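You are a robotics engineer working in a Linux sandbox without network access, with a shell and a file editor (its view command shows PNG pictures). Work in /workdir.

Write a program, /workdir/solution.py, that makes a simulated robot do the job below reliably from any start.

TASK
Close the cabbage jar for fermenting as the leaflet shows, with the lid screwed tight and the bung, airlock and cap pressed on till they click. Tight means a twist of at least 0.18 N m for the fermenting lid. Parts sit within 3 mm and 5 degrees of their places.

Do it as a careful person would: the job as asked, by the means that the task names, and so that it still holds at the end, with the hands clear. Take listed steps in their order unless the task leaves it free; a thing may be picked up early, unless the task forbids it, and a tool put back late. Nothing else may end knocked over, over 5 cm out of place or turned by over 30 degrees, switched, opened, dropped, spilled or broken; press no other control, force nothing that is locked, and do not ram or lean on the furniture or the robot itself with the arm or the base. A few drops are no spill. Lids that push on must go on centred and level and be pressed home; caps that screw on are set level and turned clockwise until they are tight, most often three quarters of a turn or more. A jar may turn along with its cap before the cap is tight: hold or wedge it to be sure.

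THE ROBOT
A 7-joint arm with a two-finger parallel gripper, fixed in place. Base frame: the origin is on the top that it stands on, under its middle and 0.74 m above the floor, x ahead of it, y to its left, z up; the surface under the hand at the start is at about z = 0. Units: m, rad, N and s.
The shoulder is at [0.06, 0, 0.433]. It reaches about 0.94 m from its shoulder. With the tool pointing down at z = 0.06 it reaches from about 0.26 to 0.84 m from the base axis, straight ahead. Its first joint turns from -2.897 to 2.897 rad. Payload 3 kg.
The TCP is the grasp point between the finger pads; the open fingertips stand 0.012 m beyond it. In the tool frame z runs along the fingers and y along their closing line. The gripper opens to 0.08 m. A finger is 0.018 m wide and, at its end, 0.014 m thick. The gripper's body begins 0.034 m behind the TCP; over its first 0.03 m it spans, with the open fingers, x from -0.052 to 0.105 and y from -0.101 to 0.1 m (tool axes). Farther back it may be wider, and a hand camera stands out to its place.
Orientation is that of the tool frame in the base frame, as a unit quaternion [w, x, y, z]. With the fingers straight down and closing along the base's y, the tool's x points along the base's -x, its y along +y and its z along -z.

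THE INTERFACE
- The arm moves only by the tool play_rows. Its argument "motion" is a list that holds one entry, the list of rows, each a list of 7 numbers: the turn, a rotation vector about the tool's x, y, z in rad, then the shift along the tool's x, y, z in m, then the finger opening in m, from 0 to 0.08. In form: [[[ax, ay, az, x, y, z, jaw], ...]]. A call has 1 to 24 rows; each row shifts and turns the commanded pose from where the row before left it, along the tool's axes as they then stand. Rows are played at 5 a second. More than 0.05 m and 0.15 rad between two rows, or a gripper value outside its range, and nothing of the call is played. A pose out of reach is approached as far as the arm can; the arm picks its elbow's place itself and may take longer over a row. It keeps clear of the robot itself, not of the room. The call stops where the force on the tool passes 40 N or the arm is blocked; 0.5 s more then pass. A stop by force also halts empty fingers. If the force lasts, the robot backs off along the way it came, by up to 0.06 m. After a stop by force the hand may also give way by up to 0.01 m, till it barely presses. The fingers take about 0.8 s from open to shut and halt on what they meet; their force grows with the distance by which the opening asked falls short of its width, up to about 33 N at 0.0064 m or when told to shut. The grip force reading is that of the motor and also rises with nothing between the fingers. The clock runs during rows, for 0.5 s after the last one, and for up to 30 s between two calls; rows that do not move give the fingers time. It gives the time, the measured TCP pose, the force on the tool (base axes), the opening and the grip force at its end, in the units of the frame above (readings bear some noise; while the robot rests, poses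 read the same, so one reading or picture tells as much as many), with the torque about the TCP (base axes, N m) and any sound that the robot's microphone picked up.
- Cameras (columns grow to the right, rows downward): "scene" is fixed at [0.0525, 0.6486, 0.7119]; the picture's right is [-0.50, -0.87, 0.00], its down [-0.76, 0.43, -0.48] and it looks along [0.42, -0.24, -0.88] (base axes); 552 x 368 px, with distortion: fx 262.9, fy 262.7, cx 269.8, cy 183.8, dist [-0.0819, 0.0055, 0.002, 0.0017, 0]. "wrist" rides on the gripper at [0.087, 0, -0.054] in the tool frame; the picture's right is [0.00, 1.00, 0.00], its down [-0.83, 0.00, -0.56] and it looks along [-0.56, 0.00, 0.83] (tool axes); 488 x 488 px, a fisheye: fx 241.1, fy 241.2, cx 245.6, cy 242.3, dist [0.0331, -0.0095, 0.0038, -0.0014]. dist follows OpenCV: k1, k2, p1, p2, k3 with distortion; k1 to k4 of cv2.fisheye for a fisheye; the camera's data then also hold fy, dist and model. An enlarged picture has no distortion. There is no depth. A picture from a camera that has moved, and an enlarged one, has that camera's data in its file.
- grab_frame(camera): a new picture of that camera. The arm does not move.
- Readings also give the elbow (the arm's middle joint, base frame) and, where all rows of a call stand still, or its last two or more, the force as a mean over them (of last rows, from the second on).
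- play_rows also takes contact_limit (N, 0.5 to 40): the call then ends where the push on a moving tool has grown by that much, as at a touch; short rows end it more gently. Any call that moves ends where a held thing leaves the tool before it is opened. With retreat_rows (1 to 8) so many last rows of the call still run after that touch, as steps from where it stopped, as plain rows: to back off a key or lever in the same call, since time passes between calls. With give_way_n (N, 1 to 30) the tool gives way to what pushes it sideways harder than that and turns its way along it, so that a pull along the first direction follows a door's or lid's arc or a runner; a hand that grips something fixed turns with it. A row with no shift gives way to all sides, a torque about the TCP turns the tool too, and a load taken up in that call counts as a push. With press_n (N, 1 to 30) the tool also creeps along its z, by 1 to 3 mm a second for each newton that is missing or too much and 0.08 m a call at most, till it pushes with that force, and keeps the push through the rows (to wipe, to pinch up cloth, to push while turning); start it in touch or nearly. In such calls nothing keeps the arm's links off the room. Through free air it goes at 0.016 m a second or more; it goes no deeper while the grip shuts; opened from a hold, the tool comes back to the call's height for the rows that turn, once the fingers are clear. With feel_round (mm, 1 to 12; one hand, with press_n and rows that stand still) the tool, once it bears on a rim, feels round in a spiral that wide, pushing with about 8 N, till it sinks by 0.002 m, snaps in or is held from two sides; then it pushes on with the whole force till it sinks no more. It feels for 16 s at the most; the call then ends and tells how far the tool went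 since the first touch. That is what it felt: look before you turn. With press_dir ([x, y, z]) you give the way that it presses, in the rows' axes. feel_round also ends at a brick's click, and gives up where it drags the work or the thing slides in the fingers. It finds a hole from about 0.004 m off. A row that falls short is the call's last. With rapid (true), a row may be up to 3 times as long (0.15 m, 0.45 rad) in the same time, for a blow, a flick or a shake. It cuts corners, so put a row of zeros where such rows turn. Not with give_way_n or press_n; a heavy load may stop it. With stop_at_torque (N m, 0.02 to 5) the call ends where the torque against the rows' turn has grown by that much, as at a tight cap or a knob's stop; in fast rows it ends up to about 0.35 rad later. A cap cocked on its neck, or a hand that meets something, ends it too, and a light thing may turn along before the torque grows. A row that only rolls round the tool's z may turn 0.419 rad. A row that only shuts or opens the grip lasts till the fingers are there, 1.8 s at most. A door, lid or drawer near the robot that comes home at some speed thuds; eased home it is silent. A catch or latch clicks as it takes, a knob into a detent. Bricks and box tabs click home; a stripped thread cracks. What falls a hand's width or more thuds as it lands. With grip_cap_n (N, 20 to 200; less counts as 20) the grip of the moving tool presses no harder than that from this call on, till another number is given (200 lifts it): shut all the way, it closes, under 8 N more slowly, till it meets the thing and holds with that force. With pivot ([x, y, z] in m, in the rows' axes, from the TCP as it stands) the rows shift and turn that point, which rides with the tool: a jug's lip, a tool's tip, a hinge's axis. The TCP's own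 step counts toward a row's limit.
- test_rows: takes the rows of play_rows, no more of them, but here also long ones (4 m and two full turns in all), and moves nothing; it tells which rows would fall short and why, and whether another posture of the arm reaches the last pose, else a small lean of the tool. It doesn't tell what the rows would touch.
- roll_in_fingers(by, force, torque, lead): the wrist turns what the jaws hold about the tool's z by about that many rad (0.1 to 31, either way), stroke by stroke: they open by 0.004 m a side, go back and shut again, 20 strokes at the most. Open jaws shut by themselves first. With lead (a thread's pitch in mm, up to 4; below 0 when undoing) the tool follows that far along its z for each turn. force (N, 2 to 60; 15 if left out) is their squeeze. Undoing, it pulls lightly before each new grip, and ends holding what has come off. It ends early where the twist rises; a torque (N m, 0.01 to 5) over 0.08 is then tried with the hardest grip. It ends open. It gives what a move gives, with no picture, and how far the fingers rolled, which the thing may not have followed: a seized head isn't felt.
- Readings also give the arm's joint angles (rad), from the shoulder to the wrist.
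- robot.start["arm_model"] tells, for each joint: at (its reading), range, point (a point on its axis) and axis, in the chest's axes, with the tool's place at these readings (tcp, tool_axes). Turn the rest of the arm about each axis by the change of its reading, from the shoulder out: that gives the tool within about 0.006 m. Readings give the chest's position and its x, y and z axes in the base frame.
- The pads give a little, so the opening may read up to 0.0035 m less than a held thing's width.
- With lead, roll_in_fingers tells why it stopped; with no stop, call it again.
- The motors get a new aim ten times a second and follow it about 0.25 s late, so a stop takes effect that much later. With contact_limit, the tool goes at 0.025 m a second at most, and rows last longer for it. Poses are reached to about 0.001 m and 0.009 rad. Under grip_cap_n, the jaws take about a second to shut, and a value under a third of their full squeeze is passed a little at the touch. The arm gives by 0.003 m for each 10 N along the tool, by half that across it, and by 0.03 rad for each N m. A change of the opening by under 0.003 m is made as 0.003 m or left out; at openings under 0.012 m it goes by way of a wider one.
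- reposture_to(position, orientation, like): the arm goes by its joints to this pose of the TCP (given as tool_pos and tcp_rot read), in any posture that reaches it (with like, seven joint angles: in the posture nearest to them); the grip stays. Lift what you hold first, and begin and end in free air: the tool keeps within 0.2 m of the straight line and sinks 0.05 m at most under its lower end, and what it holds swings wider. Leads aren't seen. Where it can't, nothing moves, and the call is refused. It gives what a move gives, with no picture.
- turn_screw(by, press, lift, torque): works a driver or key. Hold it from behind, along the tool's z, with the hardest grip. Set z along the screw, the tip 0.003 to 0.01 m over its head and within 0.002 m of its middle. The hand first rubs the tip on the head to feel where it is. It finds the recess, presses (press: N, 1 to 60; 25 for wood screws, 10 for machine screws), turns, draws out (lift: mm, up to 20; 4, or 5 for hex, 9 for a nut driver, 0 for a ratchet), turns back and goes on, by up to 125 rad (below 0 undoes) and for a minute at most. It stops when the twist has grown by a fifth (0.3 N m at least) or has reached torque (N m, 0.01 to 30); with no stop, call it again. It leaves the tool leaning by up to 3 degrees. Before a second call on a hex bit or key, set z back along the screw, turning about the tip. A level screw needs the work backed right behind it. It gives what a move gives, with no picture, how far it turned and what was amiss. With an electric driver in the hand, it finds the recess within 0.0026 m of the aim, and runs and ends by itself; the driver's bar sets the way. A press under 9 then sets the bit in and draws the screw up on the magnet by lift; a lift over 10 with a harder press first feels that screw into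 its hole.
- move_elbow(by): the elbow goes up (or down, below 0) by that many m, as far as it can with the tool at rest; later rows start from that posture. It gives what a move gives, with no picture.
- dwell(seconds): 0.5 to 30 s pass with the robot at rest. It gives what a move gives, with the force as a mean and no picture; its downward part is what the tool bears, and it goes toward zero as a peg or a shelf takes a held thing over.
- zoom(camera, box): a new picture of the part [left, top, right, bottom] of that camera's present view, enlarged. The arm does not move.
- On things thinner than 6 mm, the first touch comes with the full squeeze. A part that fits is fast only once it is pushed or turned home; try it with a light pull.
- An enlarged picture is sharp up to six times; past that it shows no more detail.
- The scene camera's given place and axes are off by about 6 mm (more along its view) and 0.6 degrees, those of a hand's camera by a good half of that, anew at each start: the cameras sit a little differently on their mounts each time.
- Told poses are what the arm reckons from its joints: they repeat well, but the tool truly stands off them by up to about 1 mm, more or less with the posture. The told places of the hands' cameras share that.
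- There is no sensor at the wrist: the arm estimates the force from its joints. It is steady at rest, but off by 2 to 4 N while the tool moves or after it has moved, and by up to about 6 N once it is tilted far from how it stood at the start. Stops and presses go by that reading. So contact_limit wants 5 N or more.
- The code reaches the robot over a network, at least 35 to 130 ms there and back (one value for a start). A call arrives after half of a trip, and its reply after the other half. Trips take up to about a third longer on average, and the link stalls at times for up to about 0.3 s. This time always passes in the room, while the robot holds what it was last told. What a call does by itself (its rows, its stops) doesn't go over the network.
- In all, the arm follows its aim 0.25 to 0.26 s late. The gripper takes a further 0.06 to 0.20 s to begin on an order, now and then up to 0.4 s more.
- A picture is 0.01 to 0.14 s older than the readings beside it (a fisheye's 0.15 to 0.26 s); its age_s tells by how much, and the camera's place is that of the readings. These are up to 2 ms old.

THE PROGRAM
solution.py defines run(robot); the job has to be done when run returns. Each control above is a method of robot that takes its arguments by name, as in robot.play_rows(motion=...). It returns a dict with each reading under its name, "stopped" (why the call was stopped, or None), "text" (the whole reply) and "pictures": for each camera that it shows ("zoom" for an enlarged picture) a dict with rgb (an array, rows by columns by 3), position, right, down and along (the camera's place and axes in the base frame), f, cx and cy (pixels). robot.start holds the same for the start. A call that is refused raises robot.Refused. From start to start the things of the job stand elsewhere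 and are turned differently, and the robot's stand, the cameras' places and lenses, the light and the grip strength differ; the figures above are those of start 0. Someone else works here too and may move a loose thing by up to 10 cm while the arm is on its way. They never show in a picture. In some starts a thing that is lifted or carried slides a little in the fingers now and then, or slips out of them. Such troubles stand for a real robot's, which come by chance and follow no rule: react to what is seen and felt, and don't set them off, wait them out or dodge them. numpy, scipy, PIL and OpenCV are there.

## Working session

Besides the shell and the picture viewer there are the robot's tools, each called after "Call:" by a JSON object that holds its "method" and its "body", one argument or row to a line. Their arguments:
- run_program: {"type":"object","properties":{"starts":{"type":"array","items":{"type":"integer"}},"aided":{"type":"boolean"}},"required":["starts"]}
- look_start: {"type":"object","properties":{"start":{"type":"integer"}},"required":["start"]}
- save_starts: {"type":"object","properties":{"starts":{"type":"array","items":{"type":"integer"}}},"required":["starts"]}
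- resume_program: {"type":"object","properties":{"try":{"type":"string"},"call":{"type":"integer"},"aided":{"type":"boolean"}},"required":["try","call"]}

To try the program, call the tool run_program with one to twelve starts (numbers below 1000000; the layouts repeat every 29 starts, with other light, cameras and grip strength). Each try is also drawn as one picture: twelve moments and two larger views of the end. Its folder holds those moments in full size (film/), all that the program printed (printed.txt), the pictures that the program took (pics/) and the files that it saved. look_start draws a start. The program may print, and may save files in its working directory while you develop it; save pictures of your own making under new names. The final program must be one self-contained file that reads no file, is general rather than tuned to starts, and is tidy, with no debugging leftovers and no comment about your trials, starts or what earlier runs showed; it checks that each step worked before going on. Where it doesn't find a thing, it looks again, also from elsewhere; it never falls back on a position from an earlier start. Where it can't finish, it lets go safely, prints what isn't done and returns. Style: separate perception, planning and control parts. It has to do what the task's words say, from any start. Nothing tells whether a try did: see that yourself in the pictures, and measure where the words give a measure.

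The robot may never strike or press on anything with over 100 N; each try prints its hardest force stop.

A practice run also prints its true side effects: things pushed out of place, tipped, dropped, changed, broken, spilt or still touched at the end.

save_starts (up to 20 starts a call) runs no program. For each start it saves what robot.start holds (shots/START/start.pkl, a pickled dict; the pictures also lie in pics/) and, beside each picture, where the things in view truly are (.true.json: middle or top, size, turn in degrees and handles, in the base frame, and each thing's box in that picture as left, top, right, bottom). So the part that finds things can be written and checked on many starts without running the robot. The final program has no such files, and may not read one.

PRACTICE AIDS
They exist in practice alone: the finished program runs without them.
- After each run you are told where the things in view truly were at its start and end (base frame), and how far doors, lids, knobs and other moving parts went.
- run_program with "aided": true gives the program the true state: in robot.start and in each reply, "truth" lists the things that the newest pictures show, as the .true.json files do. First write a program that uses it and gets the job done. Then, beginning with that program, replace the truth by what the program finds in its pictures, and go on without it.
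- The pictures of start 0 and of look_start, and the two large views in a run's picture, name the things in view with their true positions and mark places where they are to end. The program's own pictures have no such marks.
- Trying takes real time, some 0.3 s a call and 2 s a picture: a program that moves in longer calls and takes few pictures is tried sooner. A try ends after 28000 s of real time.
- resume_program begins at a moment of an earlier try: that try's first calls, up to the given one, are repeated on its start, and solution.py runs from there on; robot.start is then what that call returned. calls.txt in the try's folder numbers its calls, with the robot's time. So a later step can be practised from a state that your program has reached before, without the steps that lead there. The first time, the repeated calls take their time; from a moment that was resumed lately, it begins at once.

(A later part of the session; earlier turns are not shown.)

```bash
cd /workdir; cat src/50_job.py
```

```text
@dataclass
class Load:
    """What the fingers hold."""
    part: Part
    hold: Pose      # the tool's pose in the part's frame
    origin: Route   # by which it was taken
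    width: float    # the opening as it read when the grip was taken


class Handler:
    """Moves the hand about, finds loose parts, picks them up and puts them down."""

    def __init__(self, robot):
        self.arm, self.world = Arm(robot), World()
        self.eyes = Eyes(self.arm)
        self.planner = Planner(Kinematics(robot.start), self.world)
        self.route = None
        self.load = None

    def enter(self, routes):
        """Goes over to the first route that the robot confirms, and returns that route."""
        refused = []
        for route in routes:
            traits = np.r_[route.path[-1], route.twist]
            if all(abs(traits - other).max() > 0.25 for other in refused):
                if self.cross_to(route):
                    return route
                refused.append(traits)
                if len(refused) == 10:
                    break
        raise NoWay("the hand finds no clear way")

    def cross_to(self, route):
        """Goes from the present route to the upper stretch of another. A load goes no higher than it has to.
        Returns whether the hand got there, and can follow the rest of the route."""
        points, stations = hand_points(round(self.arm.opening, 2)), (-1, -1)
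        if self.load:
            points = np.r_[points, load_points(self.load.part, self.load.hold)]
            stations = self.planner.crossing(self.route, route, points) if self.route else stations
        note("route", route, stations)
        self.leave(stations[0])
        hops = self.planner.transit(self.arm.joints, route.path[stations[1]], points)
        if not hops or not all(self.arm.jump(*hop) for hop in hops):
            return False
        return not route.lead.any() or self.arm.can_follow(route.stations()[stations[1] - 1::-1])

    def descend(self, route):
        self.route = route
        if not self.load:
            self.arm.jaw = route.opening
        self.arm.move(route.near + 0.15 * route.rise)
        self.arm.move(route.near, step=0.012)

    def lift(self):
        """Goes back up the last stretch of the present route. A part that sticks on the jar is left there."""
        here, route, load = self.arm.pose, self.route, self.load
        below_near = route.near.p[2] - here.p[2]
        if load and here.p[2] > 0.1 and below_near > 0.006:
            self.arm.move(here + 0.006 * Z, step=0.002)
            if self.arm.pull > 9:
                self.arm.move(here, step=0.002)
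                self.let_go(route.opening)
                raise Trouble(f"the {load.part.name} sticks on the jar")
        if below_near > 0.002:
            self.arm.move(here + route.lead * below_near / route.lead[2], step=0.015)

    def leave(self, station=-1):
        """Goes back up the present route, from wherever on it the hand is, to its top or another station."""
        if self.route:
            self.lift()
            self.arm.move(Pose(self.route.stations()[station].p, self.arm.pose.R), within=0.1)
            self.route = None

    def wanted(self):
        return [part for part in PARTS
                if part not in self.world.fitted and not (self.load and self.load.part is part)]

    def look_from(self, routes):
        """A wide view from the best of some outlooks, as a list; empty if none can be reached."""
        try:
            self.enter(routes)
        except NoWay:
            return []
        return [self.eyes.wide()]

    def seek(self, part):
        """The pose of a loose part; if that is not known, looks from more and more places."""
        azimuth = bearing(self.world.last_seen.get(part, self.world.holder).p - self.planner.kinematics.foot)
        outlooks = [(0, 0.42, False), (0, 0.42, True), (0.5, 0.6, False), (-0.5, 0.6, False)]
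        outlooks += [(swing, 0.42, inward) for swing in (0.7, -0.7, 1.4, -1.4, -2.1) for inward in (True, False)]
        views = []
        for swing, radius, inward in outlooks:
            if part not in self.world.loose:
                views = views[-1:] + self.look_from(self.planner.over_table(azimuth + swing, radius, inward))
                self.world.study(views, self.wanted())
        if part not in self.world.loose:
            raise Trouble(f"the {part.name} is nowhere to be seen")
        return self.world.loose[part]

    def take(self, part):
        """Picks a part up. Returns False if the hand finds no clear way to it."""
        for _ in range(6):
            pose = self.seek(part)
            routes = itertools.chain(self.planner.to_part(part, pose), self.planner.to_cornered(part, pose))
            try:
                route = self.enter(routes)
            except NoWay:
                return False
            if self.world.study([self.eyes.wide()], self.wanted()):
                continue
            self.descend(route)
            seen = self.world.look_again(self.eyes.close(part.middle(pose), part.shape.size / 2 + 0.03), part)
            if seen:
                hold = pose.inverse() @ route.goal
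                shift, angle = route.goal.gap(seen @ hold)
                note("correction", shift, angle, route.gap)
                if shift + 0.1 * angle < min(0.008, 0.001 + route.gap / 2):
                    self.route = replace(route, goal=seen @ hold)
                    self.close_on(part, seen)
                    del self.world.loose[part]
                    self.lift()
                    return True
        raise Trouble(f"the {part.name} is never where it was last seen")

    def close_on(self, part, pose):
        """Goes down the last stretch of the present route and shuts the fingers on a part."""
        route = self.route
        self.arm.move(route.goal + 0.6 * route.lead, step=0.012)
        if any(self.arm.feel(route.goal + share * route.lead, 9) for share in (0.15, 0)):
            raise Trouble(f"the hand touched something on its way to the {part.name}")
        if self.arm.pose.gap(route.goal)[0] > 0.005:
            raise Trouble(f"the arm cannot reach down to the {part.name}")
        self.arm.grip(part.squeeze)
        note("gripped", part.name, self.arm.opening, self.arm.reading["grasp_force"], self.arm.pose.p - route.goal.p)
        least = 0.001 if part.shows_skirt(pose) else part.width - (0.007 if part is BUNG else 0.0045)
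        if not least < self.arm.opening < route.opening - 0.003:
            raise Trouble(f"the fingers shut to {1000 * self.arm.opening:.0f} mm, which is not the {part.name}")
        self.load = Load(part, pose.inverse() @ route.goal @ Pose(-Y * route.aside), route, self.arm.opening)

    def see_hold(self, gripped=True):
        """How the part sits between the fingers now, or None if it does not show there."""
        part, hold = self.load.part, self.load.hold
        view = self.eyes.close(part.middle(self.arm.pose @ hold.inverse()), part.shape.size / 2 + 0.025)
        return find_in_hand(view, part, hold, gripped)

    def check_hold(self):
        hold = self.see_hold()
        if hold is None:
            raise Trouble(f"the {self.load.part.name} does not show between the fingers")
        self.load.hold = hold

    def still_holds(self):
        """A slip that the robot told of is checked by eye: a lightly held part can set off a false alarm."""
        return (self.load and self.arm.opening > self.load.width - 0.002
                and (not self.arm.slipped or self.see_hold()))

    def let_go(self, opening):
        self.arm.grip(opening)
        self.load = None

    def set_down(self, goal, opening):
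        """Feels its way down the last stretch to the table, and lets the part go there."""
        part = self.load.part
        if not self.arm.feel(goal + 0.004 * Z, 6):
            self.arm.feel(goal + 0.0005 * -Z, 6, step=0.001)
        self.world.loose[part] = self.world.last_seen[part] = settled(part, goal @ self.load.hold.inverse())
        self.let_go(opening)

    def turn_over(self):
        """Swings an upturned part round on the spot, so that it tips on to its foot."""
        part, hold = self.load.part, self.load.hold
        swing, retreat, route = self.planner.turning_over(part, hold, self.arm.joints) or (None,) * 3
        if not route or not self.arm.can_follow((swing + retreat + route.stations())[1::2]):
            raise NoWay(f"there is no room to turn the {part.name} over")
        note("turning over", route)
        self.arm.sweep(swing)
        self.set_down(swing[-1].at_height(best_release(part, hold).height), route.opening)
        self.route = route
        self.arm.sweep(retreat)

    def put_down(self):
        """Sets the held part down where it is easy to take again, or else where it came from."""
        load = self.load
        try:
            if turns_over(load.part, load.hold):
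                self.turn_over()
            else:
                self.descend(self.enter(self.planner.to_table(load.part, load.hold, load.origin.opening)))
        except NoWay:
            self.planner.mishaps.append(load.origin.goal)
            self.descend(self.enter([load.origin]))
        if self.load:
            self.set_down(self.route.goal, self.route.opening)
        self.leave()


# ======================================================================================
# The job
# ======================================================================================

class Job(Handler):
    """Builds the jar up part by part."""

    ATTEMPTS = 10
    NUDGES = [0.00055 * np.sqrt(k) * heading(2.4 * k) for k in range(10)]

    def survey(self):
        """Finds the jar, sets the hand camera right on its holder, and looks over the table."""
        foot, views = self.planner.kinematics.foot, [self.eyes.first["wrist"]]
        fit = find_holder(views[0]) or find_holder(self.eyes.first["scene"])
        azimuth = bearing(self.arm.pose.p - foot)
        for stop in sorted(np.arange(-2.1, 2.2, 0.6), key=lambda angle: abs(angle - azimuth)):
            if not fit:
                fit = best([find_holder(view) for view in self.look_from(self.planner.over_table(stop, 0.42))], 0)
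        if not fit:
            raise Trouble("the jar is nowhere to be seen")
        self.world.holder = fit.pose
        azimuth = bearing(fit.pose.p - foot)
        for swing, radius in ((0.9, 0.42), (0.4, 0.55), (-1.5, 0.38), (-0.85, 0.42), (-0.2, 0.42)):
            views += self.look_from(self.planner.over_table(azimuth + swing, radius))
        fit = best([find_holder(view) for view in views[-2:]], 0) or fit
        self.world.holder = fit.pose
        for _ in range(2):
            close = self.jar_views((1, 0, -1), self.world.holder.p + 0.04 * Z, 0.13)
            holder = calibrate(self.world.holder, close, views)
            if holder:
                self.world.holder = holder
                self.world.see_neck(close[::2])
                note("holder", holder, self.eyes.cameras["wrist"].error)
                self.world.study(views, PARTS)
                return
        raise Trouble("the views of the jar's holder do not agree")

    def jar_views(self, sides, point, radius):
        views = []
        for side in sides:
            self.enter(self.planner.over_jar(side))
            views.append(self.eyes.close(point, radius))
        return views

    def fetch(self, part):
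        """Picks a part up in a grip that fits the jar. If other parts hem it in, they are moved away first."""
        for _ in range(8):
            if self.take(part):
                if self.load.origin.direct:
                    return
            elif not any(self.take(other) for other in self.world.neighbours(part)):
                self.world.forget(part)
                raise NoWay("the hand finds no clear way to it")
            self.put_down()
        raise Trouble(f"there is no grip on the {part.name} that fits the jar")

    def insert(self, part):
        """Lowers the held part on to its seat; where it sticks, tries again a little to the side.
        The bung goes in more easily at some turns than at others, so it is also turned between tries."""
        try:
            route = self.enter(self.planner.to_jar(part, self.load.hold))
        except NoWay:
            self.planner.rule_out(part, self.load.hold)
            raise
        seated = route.goal @ self.load.hold.inverse()
        self.descend(route)
        self.arm.clicked = False
        for nudge, swing in zip(self.NUDGES, itertools.cycle((0.0, np.pi / 4 * (part is BUNG)))):
            self.check_hold()
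            self.route = replace(route, goal=(seated + nudge) @ self.load.hold)
            if self.lower(part, seated.turned(Z * swing) + nudge):
                self.world.fitted[part] = seated
                return
            self.lift()
        raise Trouble(f"the {part.name} does not go on")

    def lower(self, part, pose):
        """Brings the held part down to a pose, slowly enough not to jolt the jar. Returns whether it got there.

        The bung first finds its hole in the soft grip, and is then gripped hard and pressed in.
        """
        hold, above = self.load.hold, part.mouth - pose.p[2]
        goal = pose @ hold
        self.arm.move(goal + Z * (above + 0.011))
        if self.arm.pose.gap(goal)[1] < 0.012:
            goal = Pose(pose.p, self.arm.pose.R @ hold.R.T) @ hold
        for gap in (0.008, 0.005, 0.0025):
            self.arm.move(goal + Z * (above + gap))
        note("at mouth", (self.arm.pose.p - goal.p) * 1000, (self.arm.pose @ hold.inverse()).lean)

        def arrived():
            note("lowered", (self.arm.pose.p - goal.p) * 1000, self.arm.reading["wrist_force"], self.arm.clicked)
            return self.arm.clicked or self.arm.pose.p[2] - goal.p[2] < part.play

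        if part is BUNG:
            self.arm.feel(goal + Z * (above - 0.003), 10, step=0.0005)
            self.push_bung(goal.p[2] + 0.0008)
            return arrived()
        for _ in range(2):
            self.arm.feel(goal, 6, step=0.001)
            if arrived():
                if part in (DISC, WEIGHT, BELL):
                    self.arm.settle(goal.at_height(self.arm.pose.p[2]))
                return True
        return False

    def take_fitted(self, part):
        """Takes a new grip from above on a part that is on the jar."""
        pose = self.world.fitted[part]
        self.descend(self.enter(self.planner.to_fitted(part, pose)))
        self.close_on(part, pose)

    def turned(self):
        """How far the hand has turned clockwise from the goal of its route."""
        middle = self.route.twist / 2
        return middle + wrap(bearing(self.route.goal.R[:, 0]) - bearing(self.arm.pose.R[:, 0]) - middle)

    def arc(self, angle, step, rise=0.0, pitch=0.0):
        """Poses about the held part's axis, from the present turn of the hand to the given one.
        They begin higher by rise, and sink by pitch for each full turn."""
        start, goal = self.turned(), self.route.goal.at_height(self.arm.pose.p[2] + rise)
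        return [goal.turned(-Z * stop, (goal @ self.load.hold.inverse()).p) + Z * pitch * (start - stop) / (2 * np.pi)
                for stop in np.linspace(start, angle, 2 + int(abs(angle - start) / step))[1:]]

    def even_hold(self):
        """The present hold, as it would be had the part not slid in the fingers."""
        return Pose(Z * grip_height(self.load.part, slant_of(self.load.hold)), self.load.hold.R)

    def grip_again(self, squeeze):
        """Opens the fingers, turns back to where the twist began, and shuts them evenly on the part."""
        load = self.load
        self.arm.grip(load.part.width + 0.016)
        self.arm.sweep(self.arc(0.0, 0.14, rise=0.003))
        seen = self.see_hold(gripped=False)
        if seen is None:
            raise Trouble(f"the {load.part.name} does not show on the jar")
        load.hold = self.even_hold()
        self.route.goal = Pose(self.arm.pose @ seen.inverse().p, self.route.goal.R @ load.hold.R.T) @ load.hold
        self.arm.settle(self.route.goal)
        note("settled", self.route.goal.local(self.arm.pose.p) * 1000)
        self.arm.grip(squeeze)
        note("gripped again", self.route.goal.local(self.arm.pose.p) * 1000, self.arm.opening, self.arm.reading["grasp_force"], self.arm.reading["wrist_force"])
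        if abs(self.arm.opening - load.part.width) > 0.0045:
            raise Trouble(f"the fingers missed the {load.part.name}")

    def screw_tight(self):
        """Turns the lid until the torque stops it, and stops it again as soon as it is turned on."""
        was_hard, stopped, total = False, "", 0.0
        while total < 16:
            slid = self.load.hold.gap(self.even_hold())[0] > 0.0025
            if slid or self.turned() > self.route.twist - 0.2 or (stopped and not was_hard):
                self.grip_again(LID.squeeze)
            start, (step, torque) = self.turned(), (0.04, 0.5) if was_hard else (0.1, 0.4)
            rise = np.clip(-(self.arm.pull + 3) * self.arm.GIVE / 2, -0.001, 0.001)
            end = min(start + 23.5 * step, self.route.twist)
            stopped = self.arm.twist(self.arc(end, step, rise, THREAD_PITCH), torque)
            angle, height = self.turned() - start, (self.arm.pose @ self.load.hold.inverse()).p[2] - LID.seat
            note("twist", angle, stopped[:40], height * 1000, self.arm.reading["torque"], self.arm.reading["wrist_force"], self.arm.opening)
            if "torque" in stopped and was_hard and angle < 0.35:
                if height > 0.003:
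                    raise Trouble("the lid jams before it is down")
                return
            was_hard, total = "torque" in stopped, total + max(angle, 0.3)
        raise Trouble("the lid turns without getting tight")

    def press(self, forces, floor=0.0):
        """Presses with each force in turn, until there is a click, the hand is down at floor, or it skids aside.
        The arm bends sideways under the load, which would tilt the part, so its aim is shifted against that."""
        start, shifted = self.arm.pose.p, np.zeros(3)
        for force in forces:
            aside = flat(start - self.arm.pose.p)
            self.arm.press(force, aside)
            shifted += aside
            note("pressed", force, (self.arm.pose.p - self.route.goal.p) * 1000, self.arm.reading["wrist_force"], self.arm.clicked)
            if self.arm.clicked or self.arm.pose.p[2] < floor or norm(flat(self.arm.pose.p - start)) > 0.0025:
                break
        self.arm.ease_off(-shifted)
        note("eased", (self.arm.pose.p - self.route.goal.p) * 1000, self.arm.reading["wrist_force"])

    def push_bung(self, floor=0.0):
        """Grips the bung hard and slides it down its hole, with too little force to jolt the jar."""
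        self.arm.grip(0.0)
        if not self.arm.clicked:
            self.press((10, 15, 20, 20), floor)

    def press_home(self, part):
        if part is BUNG and not self.arm.clicked:
            self.turn_to_click(part)
        if not self.arm.clicked:
            self.press((10, 15, 20, 25, 30))
        if not self.arm.clicked:
            raise Trouble(f"the {part.name} does not click")

    def loosen(self, squeeze):
        """Eases the grip without letting go, and centres the twist on the part as it stands."""
        self.arm.grip(squeeze)
        self.check_hold()
        foot = self.load.hold.inverse().p
        self.route.goal += flat(self.arm.pose @ foot - self.route.goal @ foot)

    def turn_to_click(self, part):
        """Turns a part in its seat. The grip is light, so that its snap does not jolt what lies in the jar."""
        for take_hold in (self.loosen, self.grip_again, self.grip_again):
            take_hold(part.width - 0.0018)
            note("light", self.arm.opening, self.arm.reading["grasp_force"], self.arm.reading["wrist_force"], self.arm.clicked)
            start, end = self.turned(), self.route.twist
            for angle in np.linspace(start, end, 2 + int(abs(end - start) / 0.21))[1:]:
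                if not self.arm.clicked:
                    self.arm.sweep(self.arc(angle, 0.11))
                    note("turned", angle, (self.arm.pose.p - self.route.goal.p) * 1000, self.arm.reading["wrist_force"], self.arm.reading["grasp_force"], self.arm.clicked)
            if self.arm.clicked:
                return
        self.grip_again(0.0)

    def inspect(self, part):
        """Looks at the jar from two sides, and notes whether and where it carries the part."""
        self.world.fitted.pop(part, None)
        seat = self.world.seat(part)
        views = self.jar_views((1, -1), part.middle(seat), part.shape.size / 2 + 0.035)
        if part in (DISC, WEIGHT):
            self.world.see_neck(views)
        pose = find_on_jar(views, part, seat)
        if pose:
            self.world.fitted[part] = pose.at_height(max(pose.p[2], part.seat))

    def set_right(self, part):
        """Takes hold of a part that is on the jar already, and brings it to its seat if it is not there."""
        pose, seat, centred = self.world.fitted[part], self.world.seat(part), self.world.centred(part)
        self.take_fitted(part)
        if part in (DISC, WEIGHT) and pose.p[2] < seat.p[2] + part.play:
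            self.arm.settle(self.route.goal + flat(seat.p - pose.p))
        elif not centred:
            del self.world.fitted[part]
            self.insert(part)
        elif part is BUNG:
            self.push_bung()

    def put_on(self, part):
        """One attempt at a step of the leaflet."""
        if part in self.world.fitted:
            self.set_right(part)
        else:
            self.fetch(part)
            self.insert(part)
            if part is AIRLOCK and not self.arm.clicked:
                self.let_go(part.width + part.ease)
                self.take_fitted(part)
        if part is LID:
            self.screw_tight()
        elif part in SNAP_FITS:
            self.press_home(part)
        self.let_go(part.width + part.ease)
        self.inspect(part)
        if not self.is_home(part):
            raise Trouble(f"the {part.name} does not sit right on the jar")

    def is_home(self, part):
        return part in self.world.fitted and (self.arm.clicked if part in SNAP_FITS else self.world.seated(part))

    def clear_hand(self):
        """Gets the hand empty and up after a mishap."""
        part = self.load and self.load.part
        if part not in self.world.fitted and self.still_holds():
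            self.put_down()
            self.world.study([self.eyes.wide()], [part])
        else:
            if part:
                self.world.last_seen[part] = Pose(self.arm.pose.p)
            self.let_go(max(self.arm.jaw, self.route.opening if self.route else 0.08))
            self.leave()

    def recover(self, part):
        """Notes where a mishap came, clears the hand, and finds out if the part is on the jar."""
        at_jar = norm(flat(self.arm.pose.p - self.world.holder.p)) < 0.1
        if self.route:
            self.planner.mishaps.append(self.route.goal)
        self.clear_hand()
        if at_jar and part not in self.world.loose:
            self.inspect(part)

    def complete(self, part):
        self.arm.clicked = False
        for attempt in range(self.ATTEMPTS):
            self.world.leeway = min(0.0002 * attempt, 0.001)
            try:
                if attempt:
                    self.recover(part)
                if part is LID or not self.is_home(part):
                    self.put_on(part)
                return
            except Trouble as trouble:
                print(f"{part.name}: {trouble}")
        raise Trouble(f"the {part.name} could not be put on")

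    def give_up(self):
        """Leaves the hand empty and clear of everything, as far as that can be done."""
        for _ in range(2):
            try:
                self.clear_hand()
                return
            except Trouble as trouble:
                print(f"While letting go: {trouble}")


def run(robot):
    job, todo = Job(robot), list(PARTS)
    try:
        job.survey()
        while todo:
            note("=====", todo[0].name)
            job.complete(todo[0])
            todo.pop(0)
        print("The jar is closed.")
    except Trouble as trouble:
        print(f"Stopped: {trouble}. Not done: {', '.join(part.name for part in todo)}.")
        job.give_up()
```

```bash
cd /workdir; cat src/40_arm.py src/00_head.py
```

```text
# ======================================================================================
# Control
# ======================================================================================

class Arm:
    """The robot's motion calls, in terms of poses. Every move starts from the measured pose."""

    GIVE = 0.0003  # of the arm along the tool, for each newton
    ROWS = 24      # in one call

    def __init__(self, robot):
        self.robot, self.reading = robot, robot.start
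        self.jaw = 0.08          # the opening that the rows ask for
        self.clicked = False     # a snap was heard, and no pop after it
        self.slipped = False     # since the last grip, the robot has told of a thing leaving the fingers
        self.at_rest = True
        self.lag = np.zeros(3)   # how far the last short move ended from its goal
        self.trim = Pose()       # from the reading to the pose that the latest picture gave

    @property
    def _told(self):
        quaternion = np.roll(self.reading["tcp_rot"], -1)
        return Pose(self.reading["tool_pos"], Rotation.from_quat(quaternion).as_matrix())

    @property
    def pose(self):
        return self._told @ self.trim

    def align(self, pose):
        """Takes a better value for the present pose."""
        self.trim = self._told.inverse() @ pose

    @property
    def joints(self):
        return np.array(self.reading["joint angles"])

    @property
    def opening(self):
        return self.reading["opening"]

    @property
    def pull(self):
        """The downward force on the tool."""
        return -self.reading["wrist_force"][2]

    def call(self, name, **arguments):
        try:
            return getattr(self.robot, name)(**arguments)
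        except self.robot.Refused as refusal:
            note("refused", name, str(refusal))
            raise NoWay(f"the robot refused {name} ({refusal})") from None

    def _read(self, reply, watch_load=True):
        self.reading, self.at_rest, self.lag = reply, False, np.zeros(3)
        for sound in re.findall("snap|click|pop", str(reply.get("heard"))):
            self.clicked = sound != "pop"
        if watch_load and "left the tool" in (reply["stopped"] or ""):
            self.slipped = True
            raise Trouble("it slipped out of the fingers")
        return reply["stopped"]

    def _row(self, start, end):
        return [*turn_vector(start.R.T @ end.R).tolist(), *start.local(end.p).tolist(), float(self.jaw)]

    def _rows_through(self, poses):
        return [self._row(*pair) for pair in zip([self.pose] + poses, poses)]

    def _rows(self, goal, step):
        start = self.pose + -self.lag / 2
        shift, angle = start.gap(goal)
        shares = np.linspace(0, 1, 2 + int(max(shift / step, angle / 0.14)))
        poses = [start.towards(goal, share) for share in shares]
        return [self._row(*pair) for pair in zip(poses, poses[1:])]

    def _still(self, count):
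        return [self._row(Pose(), Pose())] * count

    def _play(self, rows, **options):
        """Plays rows; returns why they were stopped, if they were."""
        for first in range(0, len(rows), self.ROWS):
            stopped = self._read(self.call("play_rows", motion=[rows[first:first + self.ROWS]], **options))
            if stopped:
                return stopped
        return None

    def rest(self):
        if not self.at_rest:
            self._read(self.call("dwell", seconds=0.5))
            self.at_rest = True

    def can_follow(self, poses):
        return "every row is in reach" in self.call("test_rows", motion=[self._rows_through(poses)])["text"]

    def jump(self, pose, posture):
        """Goes by the joints, through free air. Returns False if the robot finds no way."""
        quaternion = np.roll(Rotation.from_matrix(pose.R).as_quat(), 1)
        try:
            stopped = self._read(self.call(
                "reposture_to", position=pose.p.tolist(), orientation=quaternion.tolist(), like=posture.tolist()))
        except NoWay:
            return False
        if stopped:
            raise Trouble(f"the arm stopped on its way ({stopped})")
        return True

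    def move(self, goal, step=0.03, within=0.01):
        short = self.pose.gap(goal)[0] < 0.005
        stopped = self._play(self._rows(goal, step))
        if stopped or self.pose.gap(goal)[0] > within:
            raise Trouble(f"the hand did not get where it was sent ({stopped or 'out of reach'})")
        self.lag = (self.pose.p - goal.p) * short

    def settle(self, goal):
        """Moves, and corrects what a press or the friction of the joints leaves over."""
        for _ in range(6):
            self.move(goal)
            if self.pose.gap(goal)[0] < 0.0005:
                return

    def feel(self, goal, limit, step=0.01):
        """Moves slowly until the goal or a touch. Returns whether it was stopped."""
        for _ in range(4):
            rows = self._rows(goal, step)
            if self._play(rows[:self.ROWS], contact_limit=limit):
                return True
            if len(rows) <= self.ROWS:
                break
        return False

    def grip(self, opening):
        """Opens or shuts the fingers. A soft thing that gives in the grip is not a slip."""
        self.jaw, self.slipped = opening, False
        for _ in range(2):
            if not self._read(self.call("play_rows", motion=[self._still(1)]), watch_load=False):
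                return

    def press(self, force, aside):
        """Pushes straight down with a force, and shifts the arm's aim aside as it does so."""
        rows = [self._row(self.pose, self.pose + aside / 4)] * 4 + self._still(4)
        self._play(rows, press_n=force, press_dir=(-self.pose.R[2]).tolist())

    def ease_off(self, aside):
        """Lets a press fade, and takes back the depth by which the arm's aim still lies under the tool."""
        self.press(4, aside)
        self._play([self._row(self.pose, self.pose + Z * max(0.0, -self.pull) * self.GIVE)])

    def twist(self, poses, torque):
        """Goes through poses until the torque grows by so much. Returns why it was stopped; empty if it was not."""
        return self._play(self._rows_through(poses), stop_at_torque=torque) or ""

    def sweep(self, poses):
        if self._play(self._rows_through(poses)):
            raise Trouble("the hand touched something as it turned")


class Eyes:
    """Takes pictures and wraps them as views."""

    def __init__(self, arm):
        self.arm = arm
        self.cameras = {"wrist": Camera(), "scene": Camera()}
        self.first = {name: self._wide_view(name, arm.reading["pictures"][name]) for name in self.cameras}

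    def _view(self, name, picture):
        body = HAND_SCREEN if name == "wrist" else HAND_BODY
        hand = [solid.moved(self.arm.pose) for solid in body + fingers(self.arm.opening)]
        view = View(picture, self.cameras[name], hand)
        if name == "wrist":
            self.arm.align(view.tool)
        return view

    def _wide_view(self, name, picture):
        view = self._view(name, picture)
        view.learn_wood()
        return view

    def wide(self):
        """The whole view from the hand."""
        self.arm.rest()
        return self._wide_view("wrist", self.arm.call("grab_frame", camera="wrist")["pictures"]["wrist"])

    def close(self, point, radius):
        """An enlarged view from the hand of everything within radius of a point."""
        self.arm.rest()
        lens = copy.copy(self.first["wrist"])
        lens.told = self.arm.pose @ CAMERA
        half = np.clip(radius / lens.pixel_size(point), lens.size[0] / 12, lens.size[0] / 3)
        middle = np.clip(lens.project(point), half, lens.size - half)
        box = np.r_[middle - half, middle + half].round().astype(int).tolist()
        return self._view("wrist", self.arm.call("zoom", camera="wrist", box=box)["pictures"]["zoom"])
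"""Close the cabbage jar for fermenting, in the order of the leaflet.

Sections: shared geometry, perception, planning, control, and the job itself.
Lengths are in metres unless they pass through mm(); poses are in the base frame.
"""
import bisect
import copy
import functools
import itertools
import re
from dataclasses import dataclass, replace

import cv2
import numpy as np
from scipy import ndimage
from scipy.optimize import least_squares
from scipy.spatial.transform import Rotation

# ======================================================================================
# Shared geometry
# ======================================================================================

X, Y, Z = np.eye(3)


class Trouble(Exception):
    """A step did not work out; the message says what was seen or felt."""


class NoWay(Trouble):
    """No route was found that the arm can take, or the robot refused a call."""


def mm(*values):
    return np.squeeze(np.array(values, float)) / 1000.0


def norm(v):
    return np.linalg.norm(v, axis=-1)


def unit(v):
    return v / np.maximum(norm(v), 1e-12)[..., None]


def flat(v):
    return np.asarray(v, float) * (1, 1, 0)


def heading(angle):
    return np.stack([np.cos(angle), np.sin(angle), np.zeros_like(angle, float)], -1)


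def bearing(v):
    return np.arctan2(v[..., 1], v[..., 0])


def wrap(angle):
    return (angle + np.pi) % (2 * np.pi) - np.pi


def turn(vector):
    return Rotation.from_rotvec(vector).as_matrix()


def turn_vector(matrix):
    return Rotation.from_matrix(matrix).as_rotvec()


def hand_down(yaw, tilt=0.0):
    """Tool axes with the camera side towards yaw; a positive tilt lifts the camera."""
    x = heading(yaw)
    return np.stack([x, np.cross(-Z, x), -Z], 1) @ turn(Y * tilt)


class Pose:
    """A place and a set of axes (the columns of R)."""

    def __init__(self, p=(0, 0, 0), R=None):
        self.p = np.array(p, float)
        self.R = np.eye(3) if R is None else np.array(R, float)

    def __matmul__(self, other):
        if isinstance(other, Pose):
            return Pose(self.p + self.R @ other.p, self.R @ other.R)
        return np.asarray(other) @ self.R.T + self.p

    def __add__(self, shift):
        return Pose(self.p + shift, self.R)

    @property
    def axis(self):
        return self.R[:, 2]

    @property
    def lean(self):
        return np.arccos(np.clip(self.R[2, 2], -1, 1))

    def inverse(self):
        return Pose(-self.p @ self.R, self.R.T)

    def local(self, points):
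        return (points - self.p) @ self.R

    def at_height(self, z):
        return Pose((self.p[0], self.p[1], z), self.R)

    def turned(self, vector, about=None):
        """This pose after a turn (base axes) about a point, by default its own place."""
        about = self.p if about is None else about
        return Pose(about + turn(vector) @ (self.p - about), turn(vector) @ self.R)

    def towards(self, other, share):
        return Pose(self.p + share * (other.p - self.p),
                    self.R @ turn(share * turn_vector(self.R.T @ other.R)))

    def gap(self, other):
        return norm(other.p - self.p), norm(turn_vector(self.R.T @ other.R))
```

```bash
cd /workdir; cat src/10_things.py
```

```text
class Box:
    def __init__(self, low, high, pose=None):
        low, high = np.array(low, float), np.array(high, float)
        self.half = (high - low) / 2
        self.pose = (pose or Pose()) @ Pose((high + low) / 2)

    def moved(self, pose):
        return Box(-self.half, self.half, pose @ self.pose)

    def distance(self, points):
        excess = abs(self.pose.local(points)) - self.half
        return norm(np.maximum(excess, 0)) + np.minimum(excess.max(-1), 0)

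    def hides(self, points, eye):
        """Whether the way from each point to the eye passes through this solid's box."""
        start = self.pose.local(points)
        way = self.pose.local(eye) - start + 1e-12
        a, b = (-self.half - start) / way, (self.half - start) / way
        return np.maximum(np.minimum(a, b).max(-1), 0) < np.minimum(np.maximum(a, b).min(-1), 1)

    def skin(self, spacing):
        """Points all over the surface."""
        ticks = [np.linspace(-h, h, int(np.ceil(2 * h / spacing)) + 1) for h in self.half]
        points = np.stack(np.meshgrid(*ticks), -1).reshape(-1, 3)
        return self.pose @ points[(abs(points) >= self.half - 1e-9).any(1)]


class Tube(Box):
    """A cylinder along z, solid or with a bore."""

    def __init__(self, bottom, top, radius, bore=0.0, pose=None):
        super().__init__((-radius, -radius, bottom), (radius, radius, top), pose)
        self.radius, self.bore = radius, bore

    def moved(self, pose):
        return Tube(-self.half[2], self.half[2], self.radius, self.bore, pose @ self.pose)

    def distance(self, points):
        local = self.pose.local(points)
        r = norm(local[..., :2])
        across = np.maximum(r - self.radius, self.bore - r if self.bore else -np.inf)
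        along = abs(local[..., 2]) - self.half[2]
        return (np.hypot(np.maximum(across, 0), np.maximum(along, 0))
                + np.minimum(np.maximum(across, along), 0))

    def skin(self, spacing):
        count = max(6, int(np.ceil(2 * np.pi * self.radius / spacing)))
        ring = np.concatenate([radius * heading(np.arange(count) * 2 * np.pi / count)
                               for radius in {self.radius, self.bore} - {0}])
        heights = np.linspace(-1, 1, int(np.ceil(2 * self.half[2] / spacing)) + 1) * self.half[2]
        return self.pose @ np.concatenate([ring + z * Z for z in heights])


def distance(solids, points):
    nearest = np.full(np.shape(points)[:-1], np.inf)
    for solid in solids:
        nearest = np.minimum(nearest, solid.distance(points))
    return nearest


def circle(radius, z, centre=(0, 0)):
    """Points and tangents of a level circle, given in mm."""
    angles = np.linspace(0, 2 * np.pi, int(np.clip(2.5 * radius, 24, 72)), endpoint=False)
    return mm(*centre, z) + mm(radius) * heading(angles), heading(angles + np.pi / 2)


def segment(start, end, count):
    """Points and tangents along a straight edge, given in mm; its very ends are left out."""
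    start, end = mm(start, end)
    points = start + np.linspace(0.08, 0.92, count)[:, None] * (end - start)
    return points, np.tile(unit(end - start), (count, 1))


def polygon(*corners, count):
    return [segment(a, b, count) for a, b in zip(corners, corners[1:] + corners[:1])]


def rectangle(half_x, half_y, z, x=0.0, count=16):
    return polygon(*[(x + i * half_x, j * half_y, z)
                     for i, j in ((1, 1), (-1, 1), (-1, -1), (1, -1))], count=count)


@dataclass(eq=False)
class Shape:
    """A rigid thing: its solids, the lines that show on it, and its colour.

    The colour is a range for log(R/G), log(B/G) and log(G), each less the table top's value.
    """
    solids: list
    lines: list
    colour: tuple = None

    def at(self, pose):
        return [solid.moved(pose) for solid in self.solids]

    @property
    def size(self):
        return max(norm(points).max() for points, _ in self.lines)

    def narrowed(self, scale):
        """This round shape with all its radii scaled."""
        return Shape([Tube(-s.half[2], s.half[2], scale * s.radius, scale * s.bore, s.pose) for s in self.solids],
                     [(points * (scale, scale, 1), tangents) for points, tangents in self.lines], self.colour)


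def turned_shape(sections, rims, colour):
    """A round thing from sections (bottom, top, radius, bore) and rims (radius, z), in mm."""
    return Shape([Tube(*mm(*section)) for section in sections],
                 [circle(*rim) for rim in rims], colour)


WOOD = ((-0.10, 0.10), (-0.20, 0.16), (-1.0, 0.7))
KRAUT = ((-0.42, -0.15), (-0.15, 0.22), (-0.4, 0.8))
SHADOW = ((-0.3, 0.5), (-0.4, 0.6), (-4.0, -0.85))

HOLDER = Shape(
    [Box(mm(-70, -70, 0), mm(70, 70, 30))],
    rectangle(70.2, 70.2, 30.3)
    + [circle(5.4, 31.5, centre) for centre in itertools.product((-59.4, 59.4), repeat=2)],
    ((-0.12, 0.35), (0.05, 0.5), (-2.2, -0.45)))
GLASS = Shape([Box(mm(-47, -47, 10), mm(47, 47, 118)), Tube(*mm(118, 148, 43, 36.5))], [])
NECK = turned_shape([(140, 148, 39.6, 36.7)], [(39.6, 148), (36.7, 148)], None)
BLOCK = Shape(
    [Box(mm(-65, -30, 0), mm(65, 30, 22))],
    rectangle(65, 30, 22) + rectangle(7.5, 7.5, 22, -35, 5) + rectangle(5, 5, 22, 35, 5))
LEAFLET = Shape(
    [Box(mm(-210, 0, 0), mm(210, 2, 282), Pose(R=turn(Z * side)) @ Pose(mm(0, -96.5, 0), turn(-X * 0.349)))
     for side in (0, np.pi)],
    polygon((-210, -96.5, 0), (210, -96.5, 0), (210, 0, 265), (-210, 0, 265), count=24),
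    ((-0.30, -0.10), (0.18, 0.48), (-0.9, 0.7)))
WALL = Shape([Box((0, -2, 0), (0.5, 2, 2))], [])
BOWL = turned_shape([(0, 40, 90), (40, 85, 115), (85, 126, 133)], [(129, 125)],
                    ((-0.30, -0.14), (0.24, 0.50), (-1.4, 1.0)))
CABBAGE = turned_shape([(0, 137, 80)], [(74, 68)], ((-0.47, -0.30), (-0.18, 0.16), (-0.4, 0.8)))


@dataclass(eq=False)
class Part:
    """A part of the kit. Its frame sits in the middle of its foot, z along its axis."""
    name: str
    shape: Shape
    seat: float            # height of its foot in the closed jar
    mouth: float           # height of its foot where it first meets what it goes on
    grip: float            # how far above its foot the TCP takes it
    floor: float           # the fingertips stay higher above its foot than this
    width: float           # what the fingers close on
    squeeze: float         # opening asked for while it is held
    offset: float = 0.0    # from its axis to the place where it is gripped
    play: float = 0.003    # before it is made fast, it may stand this high above its seat
    slack: float = 0.002   # and this far off its axis
    drop: float = 0.0      # it is let go this far above its seat
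    ease: float = 0.012    # and the fingers then open by this much
    skirt: float = 0.0     # thickness of the wall by which it is taken when it lies open side up
    fall: float = 0.012    # it may fall this far when it is let go on the table
    base: "Part" = None    # the part that it is centred on, if that is not the jar itself
    slant: float = 0.0     # the hand's best tilt while it puts the part on
    twist: tuple = (0.0,)  # how far clockwise the hand should be free to turn it there, best first
    rests: tuple = ((0.0, 0.2),)  # leans at which it rests on the table, best first, each with
    #                               how far from that lean it may be let go

    @property
    def radius(self):
        return max(solid.radius for solid in self.shape.solids)

    @property
    def height(self):
        return max(solid.pose.p[2] + solid.half[2] for solid in self.shape.solids)

    def middle(self, pose):
        return pose @ (Z * self.height / 2)

    def shows_skirt(self, pose):
        return self.skirt > 0 and pose.lean > 2.2

    def thinness(self, z):
        """By what share it is thinner at this height than what the fingers should close on."""
        section = min(self.shape.solids, key=lambda solid: abs(z - solid.pose.p[2]) - solid.half[2])
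        return max(0.0, 1 - 2 * section.radius / self.width)

    def foot_height(self, lean):
        """How high its foot is when it touches the table at this lean."""
        return np.max([solid.radius * np.sin(lean) - (solid.pose.p[2] + end * solid.half[2]) * np.cos(lean)
                       for solid in self.shape.solids for end in (-1, 1)], 0)

    def resting(self, spot, lean, yaw=0.0):
        """Its pose with its middle over a spot on a level top, leaning towards yaw."""
        axes = turn(Z * yaw) @ turn(Y * lean)
        return Pose(spot - flat(axes[:, 2]) * self.height / 2 + Z * self.foot_height(lean), axes)

    def spot(self, pose):
        """The spot that it rests over."""
        return flat(self.middle(pose)) + Z * (pose.p[2] - self.foot_height(pose.lean))


ON_SIDE, ON_HEAD = np.pi / 2, np.pi

DISC = Part("follower disc", turned_shape(
    [(0, 4, 34), (4, 47, 6), (47, 49, 4)], [(34, 0), (34, 4), (4, 49)],
    ((-0.29, -0.13), (0.24, 0.48), (-0.3, 0.9))),
    *mm(95, 148, 41, 28, 12, 0), ease=0.009, rests=((0.0, 1.0), (2.149, 0.3)))
WEIGHT = Part("weight", turned_shape(
    [(0, 20, 32, 7), (20, 40, 14, 7)], [(32, 0), (32, 20), (14, 40), (7, 40)],
    ((-0.72, -0.28), (0.46, 0.80), (-1.3, 0.3))),
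    *mm(99, 148, 42, 29, 28, 0), slack=0.0017, drop=0.001, ease=0.004,
    rests=((0.0, 0.5), (ON_SIDE, 0.2), (2.304, 0.2), (ON_HEAD, 0.2)))
SEAL = Part("rim seal", turned_shape(
    [(0, 11, 43, 34)], [(43, 0), (43, 11), (34, 0), (34, 11), (36.3, 0), (41.2, 0)],
    ((0.25, 1.4), (-0.35, 0.35), (-1.8, 0.3))),
    *mm(140, 148, 16, 3, 9, 0, 38.5), rests=((0.0, 0.8), (ON_SIDE, 0.1), (ON_HEAD, 0.2)))
LID = Part("lid", turned_shape(
    [(0, 20.5, 47.5, 43.6), (20.5, 24.1, 47.5, 7.9), (24.1, 40.8, 21.8, 7.9), (40.8, 42, 21, 9.3)],
    [(47.5, 0), (45.5, 0), (7.9, 20.5), (47.5, 24.1), (7.9, 40.8)],
    ((-1.0, -0.42), (-0.05, 0.40), (-1.5, 0.3))),
    *mm(130, 151, 40.5, 27, 44, 0), play=0.0105, twist=tuple(np.radians((300, 210, 150, 90, 60))),
    skirt=0.004, fall=0.04, rests=((0.0, 1.13), (ON_HEAD, 0.2), (ON_SIDE, 0.1)))
BUNG = Part("bung", turned_shape(
    [(0, 0.6, 6.4), (0.6, 9.5, 7.4), (9.5, 20, 12.5, 4.7), (20, 21.2, 12.5, 6)],
    [(7, 0.6), (12.5, 9.5), (12.5, 21.2), (4.7, 20)],
    ((-0.45, 0.02), (0.08, 0.75), (-4.0, -0.7))),
    *mm(162.6, 172, 25, 12, 25, 21.5), base=LID, twist=(-1.8, -0.9),
    rests=((0.0, 0.3), (1.065, 0.25), (ON_SIDE, 0.3), (ON_HEAD, 0.2)))
AIRLOCK = Part("airlock", turned_shape(
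    [(0, 17, 4.25), (17, 20, 8), (20, 23, 11), (23, 26, 14), (26, 79, 17)],
    [(3.3, 0), (8, 17), (17, 26), (17.1, 51), (17.1, 52.1), (17, 79), (14.8, 79)],
    ((-0.48, -0.22), (0.30, 0.62), (-0.35, 0.9))),
    *mm(167, 184, 59, 30, 34, 28), base=BUNG, slant=-0.8, rests=((ON_SIDE, 0.2), (ON_HEAD, 0.2)))
BELL = Part("bell", turned_shape(
    [(0, 30.7, 11.5)], [(10.3, 0), (11.5, 0), (11.5, 28.4), (11.1, 30.7)],
    ((-0.08, 0.4), (-3.5, -0.25), (-1.5, 0.8))),
    *mm(202, 246, 34, 20, 23, 17), slack=0.0035, drop=0.024, base=AIRLOCK,
    rests=((0.0, 0.35), (ON_SIDE, 0.5), (ON_HEAD, 0.2)))
CAP = Part("cap", turned_shape(
    [(0, 14.7, 20)], [(18.5, 0), (20, 0), (20, 11.5), (19.6, 14.7)],
    ((-1.3, -0.38), (0.74, 1.5), (-1.5, 0.4))),
    *mm(235, 246, 15, 2, 40, 33), base=AIRLOCK, rests=((0.0, 0.8), (ON_SIDE, 0.2), (ON_HEAD, 0.2)))
PARTS = (DISC, WEIGHT, SEAL, LID, BUNG, AIRLOCK, BELL, CAP)
SNAP_FITS = (BUNG, AIRLOCK, CAP)
THREAD_PITCH = 0.0045

PEDESTAL = [Box(mm(-95, -90, 100), mm(130, 90, 240)), Tube(*mm(100, 480, 75), pose=Pose(mm(60, 0, 0)))]
STAND = PEDESTAL + [Box(mm(-195, -125, 75), mm(143, 220, 100)), Tube(*mm(100, 900, 30), pose=Pose(mm(-150, 170, 0)))]
WRIST = 0.21  # behind the TCP
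CAMERA = Pose(mm(86.6, 0, -53.9), turn(-Y * 0.5972) @ turn(Z * np.pi / 2))
OPEN_PADS = Shape(
    [Box(mm(-8.2, y, -5.9), mm(9.3, y + 9.2, 9)) for y in (40, -49.2)],
    [segment(np.multiply(a, (1, side, 1)), np.multiply(b, (1, side, 1)), 8) for side in (1, -1)
     for a, b in (((9.3, 42, 9), (9.3, 47.5, 9)), ((9.3, 49.2, 8), (9.3, 49.2, -5)),
                  ((9.3, 42, -5.9), (9.3, 47.5, -5.9)), ((-8.2, 41.5, -5.9), (-8.2, 47.5, -5.9)),
                  ((7, 48, -5.9), (-8, 48, -5.9)))],
    ((-0.5, 0.3), (-0.4, 0.7), (-4.0, -0.6)))
HAND_SCREEN = [Box(mm(-32, -101, -100), mm(32, 101, -34))]  # what blocks the hand camera's view, with a margin
HAND_BODY = [Box(mm(-21, -101, -100), mm(21, 101, -34)),
             Box(mm(-27, -70, -100), mm(27, 70, -46)),
             Box(mm(-32, -36, -100), mm(32, 36, -70)),
             Box(mm(-52, -22, -100), mm(-20, 22, -45)),
             Box(mm(30, -12, -112), mm(80, 12, -66)),
             Box(mm(68, -22, -92), mm(116, 22, -40)),
             Box(mm(-24, -92, -142), mm(24, 92, -100)),
             Tube(*mm(-160, -100, 46))]


def fingers(opening):
    """The two fingers, in the tool frame; they widen towards the hand."""
    steps = ((-9, 12, 0, 14, 9), (-18, -9, 2, 22, 10), (-34, -18, 6, 33, 11))
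    return [Box(mm(-half, inner, bottom), mm(half, outer, top),
                Pose(side * Y * opening / 2, turn(Z * np.pi * (side < 0))))
            for side in (1, -1) for bottom, top, inner, outer, half in steps]
```

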